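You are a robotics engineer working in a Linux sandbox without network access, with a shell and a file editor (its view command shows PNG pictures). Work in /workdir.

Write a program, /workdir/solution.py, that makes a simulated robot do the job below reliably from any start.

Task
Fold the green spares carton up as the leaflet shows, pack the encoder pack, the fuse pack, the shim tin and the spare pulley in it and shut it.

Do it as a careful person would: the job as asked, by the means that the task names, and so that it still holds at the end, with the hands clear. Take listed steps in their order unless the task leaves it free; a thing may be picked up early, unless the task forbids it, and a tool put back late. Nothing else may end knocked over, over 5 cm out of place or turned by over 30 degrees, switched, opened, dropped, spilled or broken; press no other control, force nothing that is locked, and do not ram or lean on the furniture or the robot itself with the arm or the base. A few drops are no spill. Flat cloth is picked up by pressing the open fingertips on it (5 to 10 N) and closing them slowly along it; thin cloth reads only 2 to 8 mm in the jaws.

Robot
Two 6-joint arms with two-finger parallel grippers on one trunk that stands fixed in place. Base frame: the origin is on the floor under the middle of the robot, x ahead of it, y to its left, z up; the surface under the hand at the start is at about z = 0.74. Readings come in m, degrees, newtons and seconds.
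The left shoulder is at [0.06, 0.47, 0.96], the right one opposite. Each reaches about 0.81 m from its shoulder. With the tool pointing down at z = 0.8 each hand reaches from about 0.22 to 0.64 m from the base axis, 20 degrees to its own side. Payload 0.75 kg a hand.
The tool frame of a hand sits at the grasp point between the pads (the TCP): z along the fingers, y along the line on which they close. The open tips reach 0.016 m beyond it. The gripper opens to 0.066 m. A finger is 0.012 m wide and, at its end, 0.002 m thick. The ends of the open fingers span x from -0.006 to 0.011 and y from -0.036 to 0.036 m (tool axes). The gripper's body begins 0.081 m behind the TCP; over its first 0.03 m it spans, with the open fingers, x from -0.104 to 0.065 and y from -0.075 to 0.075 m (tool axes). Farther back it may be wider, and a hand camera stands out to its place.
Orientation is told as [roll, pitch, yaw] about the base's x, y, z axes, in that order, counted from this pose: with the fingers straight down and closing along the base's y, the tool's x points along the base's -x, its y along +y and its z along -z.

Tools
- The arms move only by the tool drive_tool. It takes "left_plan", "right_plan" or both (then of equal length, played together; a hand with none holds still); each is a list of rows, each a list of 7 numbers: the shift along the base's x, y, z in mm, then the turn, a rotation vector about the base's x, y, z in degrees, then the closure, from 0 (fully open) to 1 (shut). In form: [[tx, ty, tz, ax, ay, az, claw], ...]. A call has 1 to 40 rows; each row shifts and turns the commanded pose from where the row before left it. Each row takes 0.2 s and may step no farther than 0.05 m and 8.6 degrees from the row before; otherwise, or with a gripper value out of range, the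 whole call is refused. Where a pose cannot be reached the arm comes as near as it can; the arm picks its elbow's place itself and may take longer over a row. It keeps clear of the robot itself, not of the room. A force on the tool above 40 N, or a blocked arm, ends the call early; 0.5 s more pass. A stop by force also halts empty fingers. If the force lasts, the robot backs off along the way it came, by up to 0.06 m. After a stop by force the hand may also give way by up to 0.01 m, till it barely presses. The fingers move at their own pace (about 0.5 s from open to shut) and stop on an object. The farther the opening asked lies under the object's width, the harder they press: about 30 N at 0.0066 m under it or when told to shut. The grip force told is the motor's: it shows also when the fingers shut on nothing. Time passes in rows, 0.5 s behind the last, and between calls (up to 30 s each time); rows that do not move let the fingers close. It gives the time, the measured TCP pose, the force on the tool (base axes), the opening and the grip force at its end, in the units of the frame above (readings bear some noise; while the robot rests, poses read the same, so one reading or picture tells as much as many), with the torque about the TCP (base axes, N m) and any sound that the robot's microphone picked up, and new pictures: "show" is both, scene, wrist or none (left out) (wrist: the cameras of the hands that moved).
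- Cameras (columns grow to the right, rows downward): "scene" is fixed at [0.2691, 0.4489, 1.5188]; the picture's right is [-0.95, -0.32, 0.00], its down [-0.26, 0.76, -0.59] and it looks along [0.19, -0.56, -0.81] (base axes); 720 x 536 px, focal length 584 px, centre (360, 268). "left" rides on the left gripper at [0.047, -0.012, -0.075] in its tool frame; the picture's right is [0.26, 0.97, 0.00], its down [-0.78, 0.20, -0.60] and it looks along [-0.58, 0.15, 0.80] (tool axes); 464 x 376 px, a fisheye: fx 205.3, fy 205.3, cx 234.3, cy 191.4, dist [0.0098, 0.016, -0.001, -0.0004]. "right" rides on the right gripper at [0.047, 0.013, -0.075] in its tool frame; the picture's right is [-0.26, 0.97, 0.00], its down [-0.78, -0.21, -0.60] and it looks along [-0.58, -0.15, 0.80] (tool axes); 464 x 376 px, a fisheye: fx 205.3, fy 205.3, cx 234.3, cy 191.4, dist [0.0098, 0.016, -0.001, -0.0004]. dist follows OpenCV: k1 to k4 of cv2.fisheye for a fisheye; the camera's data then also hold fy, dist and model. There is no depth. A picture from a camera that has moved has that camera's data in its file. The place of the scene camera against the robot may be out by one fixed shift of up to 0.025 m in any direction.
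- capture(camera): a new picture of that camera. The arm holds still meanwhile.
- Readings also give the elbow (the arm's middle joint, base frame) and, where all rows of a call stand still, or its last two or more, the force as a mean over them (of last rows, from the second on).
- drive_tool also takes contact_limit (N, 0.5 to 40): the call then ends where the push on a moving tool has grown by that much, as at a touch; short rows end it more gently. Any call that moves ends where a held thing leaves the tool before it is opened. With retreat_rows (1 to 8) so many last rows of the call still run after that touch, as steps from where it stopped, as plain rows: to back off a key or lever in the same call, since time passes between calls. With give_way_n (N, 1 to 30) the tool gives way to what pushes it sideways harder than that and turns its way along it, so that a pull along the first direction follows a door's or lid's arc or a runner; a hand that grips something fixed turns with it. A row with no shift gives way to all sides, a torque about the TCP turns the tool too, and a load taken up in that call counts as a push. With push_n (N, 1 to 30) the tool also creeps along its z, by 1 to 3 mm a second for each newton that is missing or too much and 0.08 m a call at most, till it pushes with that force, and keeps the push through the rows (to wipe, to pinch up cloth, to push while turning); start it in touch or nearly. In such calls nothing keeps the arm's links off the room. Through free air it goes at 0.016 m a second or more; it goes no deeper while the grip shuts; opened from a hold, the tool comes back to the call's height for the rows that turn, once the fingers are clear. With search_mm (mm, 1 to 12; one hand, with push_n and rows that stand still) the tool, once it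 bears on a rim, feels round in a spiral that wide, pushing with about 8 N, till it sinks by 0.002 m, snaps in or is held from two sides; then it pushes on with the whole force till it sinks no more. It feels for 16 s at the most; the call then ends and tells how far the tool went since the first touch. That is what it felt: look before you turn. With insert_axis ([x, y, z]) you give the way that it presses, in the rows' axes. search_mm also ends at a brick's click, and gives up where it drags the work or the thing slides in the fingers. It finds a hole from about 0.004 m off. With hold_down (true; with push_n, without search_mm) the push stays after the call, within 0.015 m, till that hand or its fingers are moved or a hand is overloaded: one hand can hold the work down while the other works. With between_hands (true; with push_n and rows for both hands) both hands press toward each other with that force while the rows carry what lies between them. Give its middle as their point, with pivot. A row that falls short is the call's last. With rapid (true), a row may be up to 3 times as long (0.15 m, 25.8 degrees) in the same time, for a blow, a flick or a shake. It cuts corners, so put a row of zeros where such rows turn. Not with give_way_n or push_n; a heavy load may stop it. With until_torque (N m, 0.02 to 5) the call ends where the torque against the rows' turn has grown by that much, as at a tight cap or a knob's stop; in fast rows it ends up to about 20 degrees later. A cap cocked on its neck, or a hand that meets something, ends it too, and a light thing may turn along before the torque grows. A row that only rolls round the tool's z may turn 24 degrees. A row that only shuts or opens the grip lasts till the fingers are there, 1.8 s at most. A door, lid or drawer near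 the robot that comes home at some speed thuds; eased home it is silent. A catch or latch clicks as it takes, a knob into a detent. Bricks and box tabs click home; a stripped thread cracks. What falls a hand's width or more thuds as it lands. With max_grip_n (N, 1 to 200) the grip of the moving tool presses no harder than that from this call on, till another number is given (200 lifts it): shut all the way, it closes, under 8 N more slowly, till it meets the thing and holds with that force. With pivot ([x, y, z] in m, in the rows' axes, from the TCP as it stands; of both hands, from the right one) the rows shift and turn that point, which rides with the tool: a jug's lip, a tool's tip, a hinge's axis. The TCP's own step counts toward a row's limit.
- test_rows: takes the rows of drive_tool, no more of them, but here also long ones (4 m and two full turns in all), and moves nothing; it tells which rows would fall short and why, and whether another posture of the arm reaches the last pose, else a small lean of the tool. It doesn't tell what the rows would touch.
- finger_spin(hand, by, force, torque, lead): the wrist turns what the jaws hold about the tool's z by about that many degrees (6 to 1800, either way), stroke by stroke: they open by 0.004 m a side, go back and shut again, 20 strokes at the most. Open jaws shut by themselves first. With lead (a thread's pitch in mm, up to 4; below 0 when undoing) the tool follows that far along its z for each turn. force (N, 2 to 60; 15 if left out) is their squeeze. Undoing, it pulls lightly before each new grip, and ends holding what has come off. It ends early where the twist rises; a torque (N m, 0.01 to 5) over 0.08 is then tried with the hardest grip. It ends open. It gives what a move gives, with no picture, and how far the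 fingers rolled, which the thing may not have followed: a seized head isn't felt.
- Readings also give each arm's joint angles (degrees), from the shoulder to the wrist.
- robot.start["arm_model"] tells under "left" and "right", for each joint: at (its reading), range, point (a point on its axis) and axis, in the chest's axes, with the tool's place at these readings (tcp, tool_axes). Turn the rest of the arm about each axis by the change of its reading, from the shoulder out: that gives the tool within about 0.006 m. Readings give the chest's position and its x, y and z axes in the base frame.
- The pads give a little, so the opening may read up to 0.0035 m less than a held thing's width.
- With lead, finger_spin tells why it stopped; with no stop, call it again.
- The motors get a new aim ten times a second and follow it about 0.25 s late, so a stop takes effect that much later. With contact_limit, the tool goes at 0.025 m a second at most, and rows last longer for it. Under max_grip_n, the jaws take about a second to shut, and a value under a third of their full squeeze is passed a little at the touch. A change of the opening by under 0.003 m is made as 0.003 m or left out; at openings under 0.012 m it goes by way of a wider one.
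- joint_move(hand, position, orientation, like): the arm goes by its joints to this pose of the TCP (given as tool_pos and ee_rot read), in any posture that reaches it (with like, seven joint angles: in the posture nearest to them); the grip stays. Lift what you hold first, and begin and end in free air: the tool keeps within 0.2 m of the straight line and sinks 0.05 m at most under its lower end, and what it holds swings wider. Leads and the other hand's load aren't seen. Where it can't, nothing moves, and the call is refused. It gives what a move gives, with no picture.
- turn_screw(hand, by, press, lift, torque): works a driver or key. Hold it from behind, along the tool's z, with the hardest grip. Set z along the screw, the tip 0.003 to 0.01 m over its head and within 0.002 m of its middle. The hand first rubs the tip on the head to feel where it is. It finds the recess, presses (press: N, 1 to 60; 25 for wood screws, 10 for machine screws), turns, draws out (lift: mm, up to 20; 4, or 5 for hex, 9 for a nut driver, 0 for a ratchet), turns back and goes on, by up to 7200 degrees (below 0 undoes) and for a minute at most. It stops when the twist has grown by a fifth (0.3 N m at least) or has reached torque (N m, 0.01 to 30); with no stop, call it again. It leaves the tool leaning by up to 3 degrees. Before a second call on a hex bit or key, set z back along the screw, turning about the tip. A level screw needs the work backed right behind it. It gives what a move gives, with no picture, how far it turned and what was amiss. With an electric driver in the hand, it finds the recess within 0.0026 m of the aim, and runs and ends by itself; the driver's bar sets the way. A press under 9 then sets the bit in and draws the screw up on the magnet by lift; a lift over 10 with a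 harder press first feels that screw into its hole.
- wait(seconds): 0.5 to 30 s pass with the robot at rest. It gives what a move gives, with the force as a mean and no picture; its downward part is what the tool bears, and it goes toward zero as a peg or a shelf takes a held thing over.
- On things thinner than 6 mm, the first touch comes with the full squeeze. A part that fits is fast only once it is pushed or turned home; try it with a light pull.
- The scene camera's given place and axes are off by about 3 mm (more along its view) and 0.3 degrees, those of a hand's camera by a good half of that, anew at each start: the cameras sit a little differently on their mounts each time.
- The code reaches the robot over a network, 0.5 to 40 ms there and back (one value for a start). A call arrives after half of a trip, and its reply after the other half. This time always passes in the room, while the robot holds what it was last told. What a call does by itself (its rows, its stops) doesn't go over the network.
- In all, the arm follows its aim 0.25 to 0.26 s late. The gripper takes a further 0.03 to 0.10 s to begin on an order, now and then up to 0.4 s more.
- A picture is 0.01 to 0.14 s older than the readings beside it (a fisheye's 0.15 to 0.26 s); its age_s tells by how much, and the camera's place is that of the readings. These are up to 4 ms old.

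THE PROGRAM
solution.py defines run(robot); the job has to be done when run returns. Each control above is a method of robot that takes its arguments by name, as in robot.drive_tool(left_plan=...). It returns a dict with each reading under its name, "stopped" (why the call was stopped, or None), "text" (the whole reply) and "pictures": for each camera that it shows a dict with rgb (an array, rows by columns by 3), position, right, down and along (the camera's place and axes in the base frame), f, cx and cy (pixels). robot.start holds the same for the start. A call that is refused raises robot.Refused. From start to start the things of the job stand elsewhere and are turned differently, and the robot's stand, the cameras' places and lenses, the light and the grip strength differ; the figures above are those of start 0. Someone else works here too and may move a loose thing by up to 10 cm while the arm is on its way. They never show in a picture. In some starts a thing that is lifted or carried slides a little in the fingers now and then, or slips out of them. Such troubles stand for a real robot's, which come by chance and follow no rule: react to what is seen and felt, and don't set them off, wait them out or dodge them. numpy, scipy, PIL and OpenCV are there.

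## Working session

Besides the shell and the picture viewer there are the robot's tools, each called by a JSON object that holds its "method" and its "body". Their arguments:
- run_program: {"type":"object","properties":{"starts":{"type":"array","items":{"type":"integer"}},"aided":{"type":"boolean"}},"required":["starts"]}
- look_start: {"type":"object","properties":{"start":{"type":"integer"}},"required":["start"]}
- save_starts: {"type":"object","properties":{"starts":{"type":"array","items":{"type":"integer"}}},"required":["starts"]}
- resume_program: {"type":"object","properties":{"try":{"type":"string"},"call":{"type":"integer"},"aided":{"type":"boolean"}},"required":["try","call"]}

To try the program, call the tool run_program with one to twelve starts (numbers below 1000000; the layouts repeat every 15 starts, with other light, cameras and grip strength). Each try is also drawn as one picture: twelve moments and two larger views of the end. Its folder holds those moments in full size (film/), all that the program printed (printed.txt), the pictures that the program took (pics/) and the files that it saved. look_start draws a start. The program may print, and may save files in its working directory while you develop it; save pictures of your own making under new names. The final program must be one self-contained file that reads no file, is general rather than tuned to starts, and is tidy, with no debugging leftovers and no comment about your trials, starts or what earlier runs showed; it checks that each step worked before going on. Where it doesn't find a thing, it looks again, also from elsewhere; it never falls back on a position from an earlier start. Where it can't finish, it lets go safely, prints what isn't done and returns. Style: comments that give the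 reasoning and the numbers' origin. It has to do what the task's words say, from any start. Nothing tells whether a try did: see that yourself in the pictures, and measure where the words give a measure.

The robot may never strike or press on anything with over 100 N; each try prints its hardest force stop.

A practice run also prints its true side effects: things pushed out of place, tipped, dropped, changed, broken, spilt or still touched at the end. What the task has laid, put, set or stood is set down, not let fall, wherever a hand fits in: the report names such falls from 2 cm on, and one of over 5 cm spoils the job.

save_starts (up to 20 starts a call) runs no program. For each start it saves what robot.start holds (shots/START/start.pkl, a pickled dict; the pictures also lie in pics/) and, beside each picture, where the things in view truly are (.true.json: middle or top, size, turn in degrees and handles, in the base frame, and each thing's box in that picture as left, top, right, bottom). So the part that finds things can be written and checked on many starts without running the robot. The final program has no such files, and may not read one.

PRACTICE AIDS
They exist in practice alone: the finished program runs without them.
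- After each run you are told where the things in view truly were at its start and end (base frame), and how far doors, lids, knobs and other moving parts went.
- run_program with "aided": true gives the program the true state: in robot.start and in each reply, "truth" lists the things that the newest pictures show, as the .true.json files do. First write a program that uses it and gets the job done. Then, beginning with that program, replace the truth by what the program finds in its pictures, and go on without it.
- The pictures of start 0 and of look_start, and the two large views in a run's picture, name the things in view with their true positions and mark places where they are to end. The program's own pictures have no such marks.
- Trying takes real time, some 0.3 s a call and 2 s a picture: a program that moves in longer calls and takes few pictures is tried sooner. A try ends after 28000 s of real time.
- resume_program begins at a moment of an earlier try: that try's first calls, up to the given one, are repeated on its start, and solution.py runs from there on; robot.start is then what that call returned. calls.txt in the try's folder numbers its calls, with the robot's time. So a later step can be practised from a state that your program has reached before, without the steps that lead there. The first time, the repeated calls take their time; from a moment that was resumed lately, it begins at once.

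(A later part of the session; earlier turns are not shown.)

```bash
cd /workdir; cat src/d_arm.py
```

```text
# ---------------------------------------------------------------- the arms

DOWN = np.diag([-1., 1, -1])  # the tool's axes with the fingers down, closing along y
OPEN = 66.
BETWEEN, LOWER = V(3, 0, 16), V(3, OPEN / 2, 16)  # between the fingertips; the near one, open
# Links and ranges as in robot.start['arm_model'], whose third joint never moves.
UPPER_ARM, FOREARM, HAND = V(60, 0, 300), 300., 200.
LOWEST, HIGHEST = V(-172, -101, 16, -172, -102, -172), V(172, 68, 175, 172, 123, 172)
# Measured by pressing on the table (N m/rad) and by reversing each joint (degrees).
STIFFNESS = V(67, 270, 210, 40, 110, 10)
SLACK = V(0.12, 0.68, 0.44, 0.11, 0.19, 0.12)


def forward(shoulder, q):
    upper = rz(q[0]) @ ry(q[1])
    lower = upper @ ry(q[2])
    R = lower @ rz(q[3]) @ ry(q[4]) @ rz(q[5])
    return shoulder + upper @ UPPER_ARM + FOREARM * lower[:, 2] + HAND * R[:, 2], R


def inverse(shoulder, p, R, near):
    """Joint angles for a pose, the nearest to `near`. Out of reach, the elbow is straight."""
    wrist = p - HAND * R[:, 2] - shoulder
    upper, kink = norm(UPPER_ARM), np.arctan2(UPPER_ARM[0], UPPER_ARM[2])
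    bend = np.arccos(np.clip((wrist @ wrist - upper ** 2 - FOREARM ** 2) / (2 * upper * FOREARM), -1, 1))
    pitch = (np.arctan2(norm(wrist[:2]), wrist[2]) - kink
             - np.arctan2(FOREARM * np.sin(bend), upper + FOREARM * np.cos(bend)))
    arm = np.degrees([np.arctan2(wrist[1], wrist[0]), pitch, bend + kink])
    M = (rz(arm[0]) @ ry(arm[1] + arm[2])).T @ R
    q = np.r_[arm, np.degrees([np.arctan2(M[1, 2], M[0, 2]), np.arccos(np.clip(M[2, 2], -1, 1)),
                               np.arctan2(M[2, 1], -M[2, 0])])]
    flipped = q * [1, 1, 1, 1, -1, 1] + [0, 0, 0, 180, 0, 180]
    return near + min((wrap(q - near), wrap(flipped - near)), key=lambda d: abs(d).sum())


def in_range(q):
    return bool(np.all((q > LOWEST) & (q < HIGHEST)))


class To:
    """A point on a hand's way: where its tip is, how it is turned from fingers-down, how wide
    it is open (None: as before) and the force it exerts there."""

    def __init__(self, at=None, R=None, width=None, force=(0, 0, 0)):
        self.at, self.R, self.width, self.force = at, R, width, V(*force)


class Frame:
    """Upright axes on the table, mirrored left to right if side is -1."""

    def __init__(self, pose=(0, 0, 0), side=1):
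        self.origin, self.mirror = V(*pose[:2], TABLE), np.diag([1., side, 1])
        self.axes = rz(pose[2]) @ self.mirror


def jacobian(shoulder, q, tip):
    """What a degree of each joint does to a point of the tool (mm, base axes) and to the
    tool's attitude (degrees, its own axes)."""
    p, R = forward(shoulder, q)
    moved = [forward(shoulder, q + d) for d in np.eye(6) * 0.01]
    return np.stack([np.r_[P - p + (Q - R) @ tip, np.degrees((R.T @ Q)[[2, 0, 1], [1, 2, 0]])]
                     for P, Q in moved], 1) / 0.01


class Lag:
    """How far an arm stops short of its aim, learnt by a Kalman filter as it moves. Each joint
    lags by its slack (friction) in the sense it last moved in, by its sag under gravity and by
    some 0.2 degrees that hold only near a posture. The last six figures are the shift and turn
    from the aim as counted here to the robot's own, which is never told."""

    def __init__(self):
        self.sense = np.zeros(6)
        self.x = np.r_[SLACK, 0, -1.4, np.zeros(16)]
        self.P = np.diag(np.r_[0.2 * SLACK, 0.1, 0.7, 0.5, 0.1, 0.3, 0.1, [0.2] * 6, np.zeros(6)] ** 2)

    def lose_aim(self, above):
        self.x[18:] = 0, 0, above, 0, 0, 0
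        self.P[18:], self.P[:, 18:] = 0, 0
        self.P[18:, 18:] = np.diag([4, 4, 6, 1, 1, 0.5]) ** 2

    def follow(self, change):
        self.sense = np.clip(self.sense + change / 0.1, -1, 1)
        keep = np.ones(24)
        keep[12:18] = np.exp(-norm(change) / 30)
        self.x *= keep
        self.P = self.P * np.outer(keep, keep) + np.diag(1 - keep ** 2) * 0.2 ** 2

    def terms(self, q):
        forearm = sind(q[1] + q[2])
        levers = 1, (sind(q[1] + 11) + forearm) / 1.4, forearm, 1, 1, 1
        return np.c_[np.diag(self.sense), np.diag(levers), np.eye(6)]

    def aim(self, shoulder, q, load):
        p, R = forward(shoulder, q + self.terms(q) @ self.x[:18] + load)
        return p - self.x[18:21], R @ turn(-self.x[21:])

    def learn(self, shoulder, q, aim):
        aimed = inverse(shoulder, aim[0] + self.x[18:21], aim[1] @ turn(self.x[21:]), q)
        k = abs(self.sense) == 1
        miss = (aimed - q - self.terms(q) @ self.x[:18])[k].clip(-3, 3)
        H = np.c_[self.terms(q), -np.linalg.inv(jacobian(shoulder, q, np.zeros(3)))][k]
        noise = V(0.1, 0.15, 0.15, 0.3, 0.15, 0.3)[k]
        gain = self.P @ H.T @ np.linalg.inv(H @ self.P @ H.T + np.diag(noise ** 2))
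        self.x += gain @ miss
        self.P -= gain @ H @ self.P


class Arm:
    """Turns a way for the fingertip into rows that allow for friction, load and sag."""

    def __init__(self, name, side, reading):
        self.name, self.side, self.shoulder = name, side, V(60, 470 * side, 960)
        self.frame, self.tip, self.lag = Frame(), BETWEEN, Lag()
        self.mount, self.fixes, self.fix, self.hold_fix = np.zeros(3), [], np.zeros(6), None
        self.q = V(-55 * side, 20, 75, 0, 85, -55 * side)
        self.read(reading)
        self.width = self.opening
        self.restart(above=9)  # at the start it already hangs that far under its aim

    def read(self, reading):
        angles = reading[self.name + '_ee_rot']
        self.pose = (np.array(reading[self.name + '_tool_pos']) * 1000,
                     Rotation.from_euler('xyz', angles, degrees=True).as_matrix() @ DOWN)
        self.opening = reading[self.name + '_width'] * 1000

    def restart(self, above=0):
        """After a stop, the robot's aim is about where the arm stands."""
        self.aim = self.goal = self.pose
        self.q, self.force = self.joints(self.pose), np.zeros(3)
        self.lag.lose_aim(above)

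    def joints(self, pose):
        return inverse(self.shoulder, *pose, self.q)

    def as_read(self, at, R):
        """The reading at which the tip truly is at `at` and the tool truly turned by R."""
        f = self.frame
        R = f.axes @ R @ f.mirror @ DOWN
        return f.origin + f.axes @ at - R @ f.mirror @ self.tip - self.fix[:3], turn(-self.fix[3:]) @ R

    def as_true(self, p, R):
        f, R = self.frame, turn(self.fix[3:]) @ R
        return f.axes.T @ (p + self.fix[:3] + R @ f.mirror @ self.tip - f.origin), f.axes.T @ R @ DOWN @ f.mirror

    @property
    def at(self):
        return self.as_true(*self.pose)[0]

    def levers(self):
        """Metres that the tip moves, in the frame's axes, for a radian of each joint."""
        J = jacobian(self.shoulder, self.q, self.frame.mirror @ self.tip)
        return self.frame.axes.T @ np.degrees(J[:3]) / 1000

    def spring(self):
        """The tip's stiffness in N/mm."""
        J = self.levers()
        return np.linalg.inv(J / STIFFNESS @ J.T) / 1000

    def path(self, way, step, swing):
        (p, R), width, force = self.as_true(*self.goal), self.width, self.force
        path = []
        for to in way:
            P = p if to.at is None else V(*to.at)
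            by = np.zeros(3) if to.R is None else rotvec(to.R @ R.T)
            width = width if to.width is None else to.width
            n = int(max(norm(P - p) / step, norm(by) / swing, norm(to.force - force) / 5) + 0.999) or 1
            path += [(p + (P - p) * s, turn(by * s) @ R, width, force + (to.force - force) * s)
                     for s in np.arange(1, n + 1) / n]
            p, R, _, force = path[-1]
        return path

    def check(self, path):
        q = self.q
        for at, R, _, _ in path:
            before, q = q, inverse(self.shoulder, *self.as_read(at, R), q)
            if np.any((q < np.minimum(LOWEST, before - 0.5)) | (q > np.maximum(HIGHEST, before + 0.5))):
                raise Trouble(f'the {self.name} arm cannot reach')

    def row(self, at, R, width, force):
        """The row that takes the hand on to one point of a path."""
        self.goal, self.width, self.force = self.as_read(at, R), width, force
        q = self.joints(self.goal)
        self.lag.follow(q - self.q)
        self.q = q
        p, R = self.lag.aim(self.shoulder, q, np.degrees(force @ self.levers() / STIFFNESS))
        shift, by = p - self.aim[0], rotvec(R @ self.aim[1].T)
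        share = 1 / max(1, norm(shift) / 49, norm(by) / 8.5)  # the limits of a row
        self.aim = self.aim[0] + share * shift, turn(share * by) @ self.aim[1]
        return [float(x) for x in (*(share * shift), *(share * by), np.clip(1 - width / OPEN, 0, 1))]

    def learn(self):
        """To be called at rest in free air."""
        self.q = self.joints(self.pose)
        self.lag.learn(self.shoulder, self.q, self.aim)


class Stopped(Trouble):
    """The robot has ended a move early."""


class Bot:
    """The robot and what is known of the table. `near` is the arm on the side that the frame
    calls left and does the work; `far` mostly holds the carton."""

    def __init__(self, robot):
        self.robot = robot
        self.arms = Arm('left', 1, robot.start), Arm('right', -1, robot.start)
        self.table, self.carton, self.holder, self.place = Table(), None, None, None
        self.use(1)

    def use(self, side, on_carton=False):
        self.side, self.on_carton = side, on_carton
        self.near, self.far = self.arms[::side]
        for arm in self.arms:
            arm.frame = Frame(self.carton.pose if on_carton else (0, 0, 0), side)

    def mine(self, name):
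        """The full name of the near arm's 'side', 'wing', ..."""
        return f'{self.near.name} {name}'

    def note(self, reading):
        for arm in self.arms:
            arm.read(reading)
        if reading['stopped']:
            for arm in self.arms:
                arm.restart()
            raise Stopped(reading['stopped'])
        return reading['text']

    def wait(self, seconds):
        return self.note(self.robot.wait(seconds=seconds))

    def move(self, near=(), far=(), step=25, swing=6, rest=0, **options):
        """Plays ways for one or both hands, then `rest` rows of standing still."""
        paths = {arm: arm.path(way, step, swing) for arm, way in ((self.near, near), (self.far, far)) if way}
        rows, text = max(map(len, paths.values())) + rest, ''
        for arm, path in paths.items():
            arm.check(path)
            path += [path[-1]] * (rows - len(path))
        for i in range(0, rows, 40):
            plans = {arm.name + '_plan': [arm.row(*point) for point in path[i:i + 40]]
                     for arm, path in paths.items()}
            text += self.note(self.robot.drive_tool(**plans, **options))
        return text

    def glide(self, near=(), far=(), within=None, step=40):
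        """A move through free air, corrected till the tips are `within` mm of their goals."""
        for _ in range(3):
            self.move(near, far, step=step, swing=7.5, rest=2)
            for arm, way in ((self.near, near), (self.far, far)):
                if way:
                    arm.learn()
            near, far = ([To()] if way and within and norm(arm.at - arm.as_true(*arm.goal)[0]) > within else ()
                         for arm, way in ((self.near, near), (self.far, far)))
            if not near and not far:
                return

    def way(self, arm, way):
        """`way` as the argument that move and glide take for that arm."""
        return {'near' if arm is self.near else 'far': way}

    def view(self, arm):
        """A picture from a hand at rest. Its fix is expected near the mean of the last ones:
        it changes by some 3 mm and a degree with the posture."""
        picture = self.robot.capture(camera=arm.name)['pictures'][arm.name]
        tcp, R = arm.pose
        if arm.fixes:
            return View(picture, tcp, R @ arm.mount, np.mean(arm.fixes[-6:], 0), (3, 3, 3, 1.5, 1.5, 1.5))
        return View(picture, tcp, R @ arm.mount, arm.fix, (7, 7, 5, 3, 3, 3))

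    def look(self, arm, moved=True, unsure=()):
        """Finds the carton from where a hand is, and with it that hand's fix. `moved` tells that
        it may have been touched since it was last seen. Returns the view."""
        view = self.view(arm)
        found = locate(self.carton, view, (6, 6, 3) if moved else (1, 1, 0.5), unsure)
        if found is None:
            shifted = self.carton.copy()
            search(shifted, [view], (108, 108, 30))
            found = locate(shifted, view, (20, 20, 6), unsure)
        if found is None:
            raise Trouble('the carton does not look as expected')
        self.carton, arm.fix = found, view.fix
        arm.fixes.append(view.fix)
        if self.holder:
            self.holder.anchor = self.holder.arm.pose[0]
        self.use(self.side, self.on_carton)
        return view

    def approach(self, arm, way, moved=True, unsure=()):
        """Goes along a way that ends near the carton and looks; again if that was not there."""
        for _ in range(3):
            self.glide(**self.way(arm, way))
            goal = arm.as_true(*arm.goal)[0]
            view = self.look(arm, moved, unsure)
            if norm(arm.as_true(*arm.goal)[0] - goal) < 20:
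                return view
            way, moved = way[-1:], True
        raise Trouble('the carton is not where it was seen')

    def servo(self, way, extra=(0, 0, 0), axes=(1, 1, 1), again=0, **options):
        """Takes the near hand through points in touch with the card. After each, `extra` force
        is added for what it still falls short along the given axes (the waist yields 5 mm to a
        newton), and the holder is braced against the push. Returns that force."""
        extra = V(*extra) * axes
        for to in way + way[-1:] * again:
            force, at, far = to.force + extra, to.at, ()
            if self.holder:
                at, far = at + self.holder.drift(), [To(force=self.holder.force(force))]
            for last in (False, False, True):
                try:
                    self.move([To(at, to.R, to.width, force)], far, **options)
                    break
                except Stopped as stop:  # card that slides between the fingers counts as lost
                    if last or 'left the tool' not in str(stop):
                        raise
            extra = np.clip(extra + 0.6 * self.near.spring() @ ((at - self.near.at) * axes) * axes, -9, 9)
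            if self.holder:
                self.holder.brace()
        return extra


class Holder:
    """A hand that holds the carton where it has got hold of it."""

    def __init__(self, arm, force):
        self.arm, self.press, self.anchor, self.extra = arm, V(*force), arm.pose[0], np.zeros(3)

    def force(self, push):
        """The table's friction takes about half of a push on the carton."""
        return self.press + self.extra - 0.5 * push * [1, 1, 0]

    def drift(self):
        """How far the carton has been pushed along with the hand."""
        return self.arm.frame.axes.T @ (self.arm.pose[0] - self.anchor) * [1, 1, 0]

    def brace(self):
        self.extra[:2] = np.clip(self.extra - 0.5 * self.arm.spring() @ self.drift(), -8, 8)[:2]
```

```bash
cd /workdir; cat src/f_front.py
```

```text
# ---------------------------------------------------------------- folding: sides and front

# Card springs back: a crease keeps some 0.6 of the angle it was held at, and takes about ten
# seconds to get there. So each is folded past its right angle, as far as it goes, and held.
DWELL = 9


def check_fold(bot, name, expected, least):
    bot.carton.angles[name] = expected
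    bot.look(bot.near, unsure={name: (0, expected + 20)})
    if bot.carton.angles[name] < least:
        raise Trouble(f'the {name} stands at {bot.carton.angles[name]:.0f} degrees only')


# A finger's edges, from the middle of its tip's inner edge, for a hand that points down.
FINGER = np.array([(x, y, z) for z in np.arange(0, 70, 2.) for x in (-5 - 0.206 * z, 0, 5 + 0.305 * z)
                   for y in (0.07 * z, 2 + min(0.412 * z, 30))])


def touch(name, angles, u, v, R, fingers=(1,)):
    """Where a fingertip is when the finger (1 the near one, -1 the other) just touches a panel's
    outer face, the tip being over the point (u, v) of the flat blank; and the way to push."""
    Q, t = placed(angles)[name]
    points = np.vstack([FINGER * [1, side, 1] for side in fingers]) @ R.T @ Q + [u, v, 0]
    on = np.isin(panel_at(points[:, :2]), family(name))
    return Q @ V(u, v, -points[on, 2].max()) + t, Q[:, 2]


def round_u(angle, radius, hinge=91.5):
    """A point on the left side's swing, the way out from its hinge and the way on."""
    out = V(0, cosd(angle), sind(angle))
    return V(0, hinge, CARD / 2) + radius * out, out, np.cross((1, 0, 0), out)


def prise_up(bot):
    """No finger gets under flat card, and friction on a flap's edge is too weak to crease it.
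    So the far flap is pinned and the whole blank lifted by its near edge: the long lever creases
    the far flap, and the near finger ends under the near one."""
    arm = bot.near
    hold(bot, 0, -104)
    arm.tip = LOWER
    bot.approach(arm, [To((0, 150, 80), SLANT, OPEN), To((0, 146, 22))])
    slant_fix = arm.fix
    bot.approach(arm, [To((0, 146, 22), rx(-5))], moved=False)  # upright, the tip keeps the edge
    edge = V(0, 135.3, 0)
    bot.glide([To(edge + (0, 4, 7))], within=2)
    bot.move([To(edge + (0, 4, -1), force=-UP)], step=4)
    away = arm.frame.axes.T @ (arm.pose[0] - arm.shoulder) * [1, 1, 0]
    away *= 1.2 / norm(away)  # pushing along the arm, where it is stiff

    def poke(angle):
        at, out, on = round_u(angle, 226.8, -91.5)
        return To(at, force=away - 6 * out + on)

    def lift(angle):
        at, _, on = round_u(angle, 214, -91.5)
        return To(at, force=on)

    bot.move([To(edge, force=away + (0, -6, -2))], step=4, rest=1)
    bot.move([poke(a) for a in (0, 0.5, 1, 2, 3, 5, 8, 12, 16, 20, 24, 28)], step=8)
    bot.wait(4)
    bot.move([poke(a) for a in (24, 20, 16, 12)] + [To(poke(12).at), To(round_u(12, 245, -91.5)[0])], step=12)
    arm.fix = slant_fix
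    bot.glide([To((0, 155, 25), SLANT), To((0, 146, 12))], step=15)
    bot.move([To((0, 140, 5)), To((0, 123, 4))] + [lift(a) for a in (10, 20, 30, 36, 42)], step=12)
    bot.wait(5)
    bot.move([lift(a) for a in (30, 20, 10)] + [To((0, 123, 2))], step=15)
    let_go(bot, 50)
    bot.carton.angles[f'{bot.far.name} side'] = 16
    hold(bot, 0, -15, look=False)


def fold_side(bot):
    arm, name = bot.near, bot.mine('side')
    if bot.carton.angles[name] < 10:
        prise_up(bot)
    else:
        hold(bot, 0, -15)
        arm.tip = LOWER
        bot.approach(arm, [To((0, 150, 80), SLANT, OPEN), To((0, 146, 22))], unsure={name: (0, 70)})
        bot.glide([To((0, 142, 7))], within=2)
        bot.move([To((0, 139, 2)), To((0, 125, 3))], step=6)

    def push(angle, force=0):
        at, _, on = round_u(angle, 33)
        return To(at, force=force * on)

    bot.move([push(a, 4) for a in np.linspace(15, 110, 7)], step=10, rest=2)
    bot.carton.angles[name] = 110
    bot.look(arm, unsure={name: (80, 130)})
    bot.servo([push(125, 4), push(137, 5), push(145, 7), push(152, 8)], again=1)
    bot.wait(DWELL + 2)
    bot.move([push(a) for a in range(140, 60, -15)] + [To((0, 120, 30))], step=10)
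    bot.glide([To((0, 140, 70))])
    ears = [bot.mine('front ear'), bot.mine('back ear')]
    bot.carton.angles.update({name: 88, ears[0]: -15, ears[1]: -15})
    bot.look(arm, unsure={name: (0, 105), ears[0]: (-50, 5), ears[1]: (-50, 5)})
    if bot.carton.angles[name] < 70:
        raise Trouble(f'the {name} has not stayed up')


def fold_front_ear(bot):
    """The ear is taken in the fork of the fingers and pushed low down, by a finger that leans
    back and rolls with it. Pushed at its top, it would bend the side with it."""
    arm, name, width = bot.near, bot.mine('front ear'), 28
    let_go(bot, 45)
    hold(bot, 22, -40)
    arm.tip = V(3, width / 2, 16)

    def push(angle, force=0, back=0, up=0):
        along = V(-cosd(angle), -sind(angle), 0)
        R = turn(along * np.clip(angle / 7, 0, 16)) @ rz(0.75 * angle)
        at, on = touch('left front ear', {'left side': bot.carton.angles[bot.mine('side')], 'left front ear': angle}, -99, 103, R)
        return To(at - back * on + up * UP, R, width, force * on)

    def start(up):
        return push(bot.carton.angles[name], back=10, up=up)

    bot.approach(arm, [start(75), start(46)], unsure={name: (-50, 90)})
    bot.glide([start(40)], within=2.5)
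    bot.move([start(0)], step=12)
    bot.move([push(a, 1.5) for a in np.linspace(bot.carton.angles[name], 120, 9)], step=10, swing=8)
    bot.servo([push(133, 1.5)], again=1)
    bot.wait(DWELL)
    bot.move([push(a) for a in (115, 100, 85)] + [push(70, back=6)], step=12, swing=8)
    bot.glide([push(70, back=6, up=58)], step=20)
    check_fold(bot, name, 78, 66)


def raise_front_wall(bot):
    """The far hand lifts the carton by its side, for the near finger to get under the front."""
    near, far, R = bot.near, bot.far, rx(-48)
    if far.hold_fix is None:
        hold(bot, 10, -35)
    let_go(bot)
    near.tip, far.tip = LOWER, BETWEEN
    side = bot.carton.angles[f'{far.name} side']

    def pinch(lift, radius=24, width=0):
        tilt = ry(lift / 4.2)  # the carton rocks on its lid's end
        at = V(200, 0, 0) + tilt @ V(-235, -91.5 - radius * cosd(side), 1.5 + radius * sind(side))
        return To(at, tilt @ rx(90 - side + min(lift / 3, 6)), width)

    under = V(-140, 72, 4)
    bot.approach(far, [pinch(0, 95, 33), pinch(0, 62, 33)])
    bot.approach(near, [To(under + (0, 30, 90), R, OPEN), To(under + (0, 28, 22))], moved=False)
    bot.glide([To(under + (0, 26, 8))], [pinch(0, 52, 33)], within=2)
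    bot.move(far=[pinch(0, width=33), pinch(0)], step=15, rest=3, max_grip_n=20)
    bot.move(far=[pinch(28)], step=10, rest=1)
    bot.move([To(under + (0, 25, 2)), To(under)], step=10)
    bot.move(far=[pinch(2), pinch(2, width=33)], step=12, rest=2, max_grip_n=200)
    bot.move(far=[pinch(0, 80, 33)], step=15)
    hold(bot, 60, -25, 15, look=False)
    bot.look(near, unsure={'front wall': (0, 24)})

    def push(angle, force=3.5):
        out, on = V(-cosd(angle), 0, sind(angle)), V(sind(angle), 0, cosd(angle))
        return To(V(-61.5 - 12, 72, 1.5 - 12) + 72 * out - 1.5 * on, force=force * on)  # the tip reaches past the edge

    bot.move([push(a) for a in (20, 30, 45, 60)], step=10)
    bot.servo([push(a) for a in (75, 86, 88)])  # past 90 it would shut the sides out
    bot.wait(DWELL)
    bot.move([push(a, 0) for a in (80, 65, 50, 42)], step=12)
    bot.glide([To(push(42).at + (0, 40, 25))], step=20)
    check_fold(bot, 'front wall', 52, 40)


def roll_inner_wall(bot):
    """One finger rolls the inner wall over; the other comes down outside the front wall."""
    arm, v, R = bot.near, 56, rz(90)
    start = bot.carton.angles['front wall']
    arm.tip = BETWEEN

    def roll(angle, force, drag=0, back=0):
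        """`angle` is the sum of the three creases."""
        angles = {'front wall': min(angle, 90), 'wall top': np.clip(angle - 90, 0, 92), 'inner wall': max(angle - 182, 0)}
        at, on = touch('inner wall', angles, -141 - max(0, 90 - angle) / 5, v, R, (-1,))
        width = 24 if angle < 85 else 56  # narrow near the robot's platform
        return To(at - back * on - (width / 2, 0, 0), R, width, force * on + drag * np.cross((0, -1, 0), on))

    def sink(z, width, force):
        return To((-63 + width / 2, v, z), R, width, (3, 0, -force))

    first = roll(start, 0, back=7)
    bot.approach(arm, [To(first.at + (0, 20, 55), R, first.width), To(first.at + (0, 0, 30))])
    bot.glide([first], within=2)
    bot.move([roll(a, 2.5 * (a - start) / (90 - start)) for a in np.linspace(start, 80, 4)], step=12)
    extra = bot.servo([roll(88, 3), roll(100, 5), roll(120, 6), roll(140, 6), roll(160, 6), roll(178, 7, 1), roll(195, 8, 2), roll(208, 8, 3)])
    mark(bot, 'hooked')
    extra = bot.servo([sink(*a) for a in ((28, 44, 6), (20, 38, 6), (14, 38, 6), (9, 38, 4), (5, 38, 2))],
                      extra, (0, 0, 1), again=1)
    # Shut at the foot of the wall, the jaws bring the tabs over their slots.
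    bot.move([To((arm.at[0] - 14, v, 5), R, 0, extra)], rest=4, max_grip_n=200)


def press_tabs_home(bot):
    """With the wall still pinched, the far hand presses on its top; the tabs click into their
    slots as the pinch opens."""
    near, far = bot.near, bot.far
    let_go(bot)
    bot.carton.angles.update({'left side': 90, 'right side': 90, 'left front ear': 90, 'right front ear': 90,
                              'front wall': 90, 'wall top': 75, 'inner wall': 105})
    bot.approach(far, [To((-56, -60, 80), rx(20), 0)])
    bot.glide(far=[To((-56, -60, 55))], within=2)
    heard = bot.move(far=[To((-56, -60, 46), force=-f * UP) for f in (4, 4, 12, 20, 26)], step=4, rest=2)
    heard += bot.move([To(width=20)], rest=3)
    here = far.at
    bot.move(far=[To(here), To(here + 10 * UP)], step=5)
    bot.glide([To(near.at + 70 * UP)], [To((-56, -90, 100), width=OPEN)], step=20)
    bot.carton.angles.update({'wall top': 90, 'inner wall': 90})
    if 'click' not in heard:
        raise Trouble('the tabs have not clicked')
    bot.look(near)
```

```bash
cd /workdir; cat src/e_table.py
```

```text
# ---------------------------------------------------------------- laying the table out

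# Places for the left fingertips to look down from (x, y, lean away from the robot). From the
# first the two cameras see all but what the fingers hide; the others look behind them.
LOOKOUTS = [(350, 190, 0), (470, 110, 10), (330, 290, 0), (480, 250, 15), (280, 110, 0)]
LOOKOUT_HEIGHT = 240  # over the tallest thing on the table, the 210 mm roller


def survey(bot, wanted=(), unsure=()):
    """Looks down with both hands till the carton and the wanted items have been seen."""
    missing, carton = set(wanted), None
    for x, y, lean in LOOKOUTS:
        bot.use(1)
        for arm in bot.arms:
            arm.tip = BETWEEN
        bot.glide(*([To((*arm.at[:2], max(arm.at[2], LOOKOUT_HEIGHT - 60))),
                     To((x, y * arm.side, LOOKOUT_HEIGHT), ry(-lean), OPEN)] for arm in bot.arms))
        views = [bot.view(arm) for arm in bot.arms]
        for arm, view in zip(bot.arms, views):
            if not arm.mount.any():
                arm.mount = mount_error(view, arm.pose[1], arm.opening)
                view.mount = arm.pose[1] @ arm.mount
        guess = (carton or bot.carton or Carton((400, 0, 0))).copy()
        if carton is None:
            search(guess, views, (120, 120, 42) if bot.carton else (144, 204, 66))
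        for arm, view in zip(bot.arms, views):
            found = locate(carton or guess, view, (3, 3, 1) if carton else (30, 30, 10), unsure)
            if found is None:
                view.fix = view.guess
            else:
                carton = bot.carton = found
                arm.fix = view.fix
            missing -= set(bot.table.take_in(view, arm.side))
        if carton and not missing:
            return
    raise Trouble('not found: ' + ', '.join(sorted(missing) + ['the carton'] * (carton is None)))


def choose_place(table):
    """Where the carton is folded (x, y), and the x at which it is packed and shut. Both arms
    reach all of its front near (385, 0), and all of its lid once it is drawn in to x = 295.
    The hands need a lane 370 mm wide."""
    x = max(385, table.edge() + 145)
    lane = table.standing()[(MAP[:, 0, 0] > x - 110) & (MAP[:, 0, 0] < x + 215)].sum(0)
    y = min(range(-60, 61, 10), key=lambda y: lane[abs(MAP[0, :, 1] - y) < 185].sum() + 5 * abs(y))
    return x, y, max(295, table.edge() + 80)


# Outermost points of a hand's body in tool axes: the rail's ends and both cameras.
BODY = np.array([(x, y, -78) for x in (-15, 25) for y in (-75, 75)]
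                + [(x, y, z) for x, z in ((66, -72), (66, -105), (-105, -90), (-105, -140)) for y in (-28, 28)])


def within_reach(arm, at, R):
    """Whether a hand can stand there, 25 mm short of its full reach, with its body over the
    trays and clear of the robot's platform (x < 172, up to 90 mm over the table)."""
    p, tool = arm.as_read(V(*at), R)
    q = inverse(arm.shoulder, p, tool, V(-50 * arm.side, 20, 80, 0, 80, 0))
    body = p + BODY @ tool.T - TABLE * UP
    return (in_range(q) and 40 < q[2] < 165 and q[1] < 62 and 15 < q[4] and abs(q[5]) < 160
            and body[:, 2].min() > 35 and np.all((body[:, 0] > 185) | (body[:, 2] > 102)))


Grasp = namedtuple('Grasp', 'arm yaw lean width')
GRASP_HEIGHT = 5  # of the fingertips over an item's foot
ITEM_GRIP = 8     # N: many times an item's weight, and light on the card packs


def choose_grasp(bot, name):
    """The most upright grasp that has room for the fingers, across the narrow side if it can be."""
    pose, (length, width, _) = bot.table.items[name], ITEMS[name]
    room, options = room_round(bot.table.taken(but=name)), []
    for arm in bot.arms:
        for by in range(0, 360, 90 if length > width else 15):
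            yaw, span = wrap(pose[2] + by), length if by % 180 else width
            fingers = pose[:2] + np.outer((1, -1), rz(yaw)[:2, 1]) * (span / 2 + 15)
            cost = (abs(yaw + 20 * arm.side) / 60 + 4 * (span > width) + max(0, 20 - room[cell(fingers)].min())
                    + 6 * (arm.side * pose[1] < 0))
            options += [(cost + abs(lean) / 8, Grasp(arm, yaw, lean, span)) for lean in range(-36, 37, 12)]
    for _, grasp in sorted(options, key=lambda option: option[0]):
        if all(within_reach(grasp.arm, (*pose[:2], z), rz(grasp.yaw) @ ry(grasp.lean)) for z in (GRASP_HEIGHT, 80)):
            return grasp
    raise Trouble(f'the {name} is out of reach')


def over(xy, z, yaw, lean, width=None):
    """Fingers that lean reach a little past the item's middle, so that their pads lie on it."""
    return To(V(*xy[:2], z) - rz(yaw)[:, 0] * 7 * sind(lean), rz(yaw) @ ry(lean), width)


def transfer(bot, arm, to, height=110):
    """Brings an empty hand to a place by way of a height that clears the open carton's walls."""
    there = V(*to.at)
    bot.glide(**bot.way(arm, [To((*arm.at[:2], max(arm.at[2], height))),
                              To((*there[:2], max(there[2], height)), to.R, to.width), to]))


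def pick_up(bot, name):
    """Takes an item in the fingers, looking at it from close by first. Returns the grasp."""
    bot.use(1)
    for _ in range(4):
        pose, grasp = bot.table.items[name], choose_grasp(bot, name)
        arm, (_, yaw, lean, width) = grasp.arm, grasp
        arm.tip = BETWEEN
        transfer(bot, arm, over(pose, 60, yaw, lean, OPEN))
        view = bot.view(arm)
        seen = find_item(view, colours(view), name, pose, 140)
        if seen is None:
            survey(bot, [name])
            continue
        turned = wrap(seen[2] - pose[2], 180) if 'pack' in name else 0
        bot.table.items[name] = seen
        if norm(seen[:2] - pose[:2]) < 22 and abs(turned) < 15:
            break
    else:
        raise Trouble(f'the {name} is not where it was seen')
    arm.fix, yaw = view.fix, yaw + turned
    bot.glide(**bot.way(arm, [over(seen, 27, yaw, lean, min(OPEN, width + 22))]), within=2)
    bot.move(**bot.way(arm, [over(seen, GRASP_HEIGHT, yaw, lean)]), step=8, rest=1)
    if arm.at[2] > GRASP_HEIGHT + 7:
        raise Trouble(f'the fingers do not get down beside the {name}')
    bot.move(**bot.way(arm, [To(width=0)]), rest=4, max_grip_n=ITEM_GRIP)
    check_held(arm, name, width)
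    return Grasp(arm, yaw, lean, width)


def check_held(arm, name, width):
    if not width - 6 < arm.opening < width + 4:  # the pads give by up to 3.5 mm
        raise Trouble(f'the {name} is not in the fingers')


def set_down(bot, name, grasp, xy, yaw, floor, gap):
    """Lowers the held item on to a surface and lets go by `gap` only when it stands there."""
    arm = grasp.arm
    bot.glide(**bot.way(arm, [over(xy, floor + GRASP_HEIGHT + 24, yaw, grasp.lean)]), within=2, step=15)
    check_held(arm, name, grasp.width)
    down = over(xy, floor + GRASP_HEIGHT - 1, yaw, grasp.lean)
    down.force = -2 * UP
    bot.move(**bot.way(arm, [down]), step=6, rest=2)
    height = arm.at[2] - floor - GRASP_HEIGHT
    bot.move(**bot.way(arm, [To(width=min(OPEN, arm.opening + gap))]), rest=2, max_grip_n=200)
    bot.move(**bot.way(arm, [To(arm.at + 25 * UP)]), step=10)
    return height


def kept_clear(bot):
    """The lane that the hands work in and all that the blank sweeps on its way there."""
    taken = (abs(MAP[..., 1] - bot.place[1]) < 200).astype('u1')
    for share in np.linspace(0, 1, 8):
        pose = bot.carton.pose + share * (V(*bot.place[:2], 0) - bot.carton.pose)
        for panel in PANELS.values():
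            paint(taken, pose[:2] + np.array(panel.outline) @ rz(pose[2])[:2, :2].T)
    return taken


def lay_aside(bot, name):
    """Moves an item that is in the way to the nearest free spot, square to the robot."""
    lane = room_round(kept_clear(bot))
    if lane[cell(bot.table.items[name])] > 35:
        return
    grasp = pick_up(bot, name)
    arm, pose = grasp.arm, bot.table.items[name]
    room = room_round(bot.table.taken(but=name) | (1 - bot.table.seen))
    x, y = MAP[::6, ::6, 0], MAP[::6, ::6, 1]
    cost = norm(MAP[::6, ::6] - pose[:2]) + 20 * np.maximum(0, 65 - room[::6, ::6])
    cost[(lane[::6, ::6] < 48) | (x < bot.table.edge() + 50) | (y * arm.side < 0) | (abs(y) > 360)] = np.inf
    square_on = 0 if grasp.width == ITEMS[name][1] else 90
    yaw = grasp.yaw - wrap(grasp.yaw - square_on, 180) if 'pack' in name else grasp.yaw
    spots = MAP[::6, ::6].reshape(-1, 2)[np.argsort(cost, None)[:np.isfinite(cost).sum()]]
    spot, yaw = next(((s, w) for s in spots for w in (yaw, grasp.yaw)
                      if within_reach(arm, (*s, GRASP_HEIGHT), rz(w) @ ry(grasp.lean))
                      and within_reach(arm, (*s, 80), np.eye(3))), (pose[:2], grasp.yaw))
    high = GRASP_HEIGHT + 40  # over the trays' rims
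    bot.glide(**bot.way(arm, [over(pose, high, grasp.yaw, grasp.lean), over(spot, high, yaw, grasp.lean)]), step=22)
    set_down(bot, name, grasp, spot, yaw, 0, 18)
    bot.table.items[name] = V(*spot, pose[2] + yaw - grasp.yaw)
    if lane[cell(spot)] < 35:
        raise Trouble(f'there is no free spot for the {name}')


# ---------------------------------------------------------------- holding the carton

SLANT = rx(-45)             # near hand: the lower finger can slide under a flap
PRESS = rx(30) @ rz(-90)    # far hand: both fingertips down, the body out of the way


def press_down(bot, at, force, width=None, R=None):
    """Sets the far fingertips on card that lies on the table, wherever they meet it."""
    arm = bot.far
    bot.glide(far=[To(V(*at) + 9 * UP, R, width)], within=2.5)
    bot.move(far=[To(at, force=-6 * UP)], step=5, rest=1)
    for _ in range(3):
        here = arm.at
        bot.move(far=[To(here, force=-force * UP)], rest=1)
        if here[2] - arm.at[2] < 2:
            break
    if abs(arm.at[2] - at[2]) > 9:
        raise Trouble('the holding fingers do not rest on the card')
    bot.holder = Holder(arm, -force * UP)


def hold(bot, u, v, force=14, look=True, yaw=0):
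    """The far hand presses the carton on the table. While the carton lies tilted on a finger
    it cannot be measured, and the hand's last fix for this attitude is used."""
    arm = bot.far
    arm.tip = BETWEEN
    way = [To((u, v - 10, 90), rz(yaw) @ PRESS, OPEN), To((u, v, 35))]
    if look:
        bot.approach(arm, way)
        arm.hold_fix = arm.fix
    else:
        arm.fix = arm.hold_fix
        bot.glide(far=way)
    press_down(bot, (u, v, CARD), force)


def let_go(bot, height=90):
    """The holder takes its force off before it rises, so that it doesn't drag the carton."""
    if bot.holder:
        bot.holder, here = None, bot.far.at
        bot.move(far=[To(here), To(here + 9 * UP)], step=3)
        bot.glide(far=[To(V(*here[:2], height) - V(0, 10, 0))])


def work_from(bot, side, height=130):
    """Makes the hand on that side the near one, with both hands out of each other's way."""
    let_go(bot)
    bot.use(side, on_carton=True)
    for arm in bot.arms:
        arm.tip = BETWEEN
    bot.glide(*([To((*arm.at[:2], max(arm.at[2], height - 30))), To((0, 150 * s, height), rx(-30 * s), OPEN)]
                for arm, s in ((bot.near, 1), (bot.far, -1))))


def slide(bot, pose):
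    """Slides the flat blank to a pose; fingertips grip the card better than the table does. It
    takes both hands, for it pivots under one."""
    for side in (1, -1):
        bot.use(side, on_carton=True)
        hold(bot, 0, -85, 9, yaw=10 - side * bot.carton.pose[2] / 2)  # the wrist is near the end of its roll
    arms, old, new = (bot.near, bot.far), bot.near.frame, Frame(pose, bot.side)
    R = old.axes.T @ new.axes
    ends = [To(old.axes.T @ (new.origin - old.origin) + R @ arm.at, R @ arm.as_true(*arm.goal)[1]) for arm in arms]
    for arm, end in zip(arms, ends):
        end.force = 3 * (end.at - arm.at) / max(norm(end.at - arm.at), 10) - 9 * UP
    for _ in range(3):
        bot.move(*([end] for end in ends), step=10, swing=3, rest=1)
        short = [(end.at - arm.at) * [1, 1, 0] for arm, end in zip(arms, ends)]
        if norm(short).max() < 4:
            break
        for arm, end, gap in zip(arms, ends, short):
            end.force[:2] = np.clip(end.force + 0.7 * arm.spring() @ gap, -8, 8)[:2]
    bot.carton.pose, bot.holder = pose.copy(), None
    bot.use(bot.side, on_carton=True)
    bot.move(*([To(arm.at), To(arm.at + 12 * UP)] for arm in arms), step=4)
    bot.glide(*([To(arm.at + 60 * UP)] for arm in arms))
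    bot.look(bot.far)


def lay_out(bot):
    pose = V(*bot.place[:2], 0)
    for _ in range(4):
        if norm(bot.carton.pose[:2] - pose[:2]) < 12 and abs(bot.carton.pose[2]) < 3:
            return
        work_from(bot, 1)
        slide(bot, pose)
    raise Trouble('the blank does not slide into place')
```

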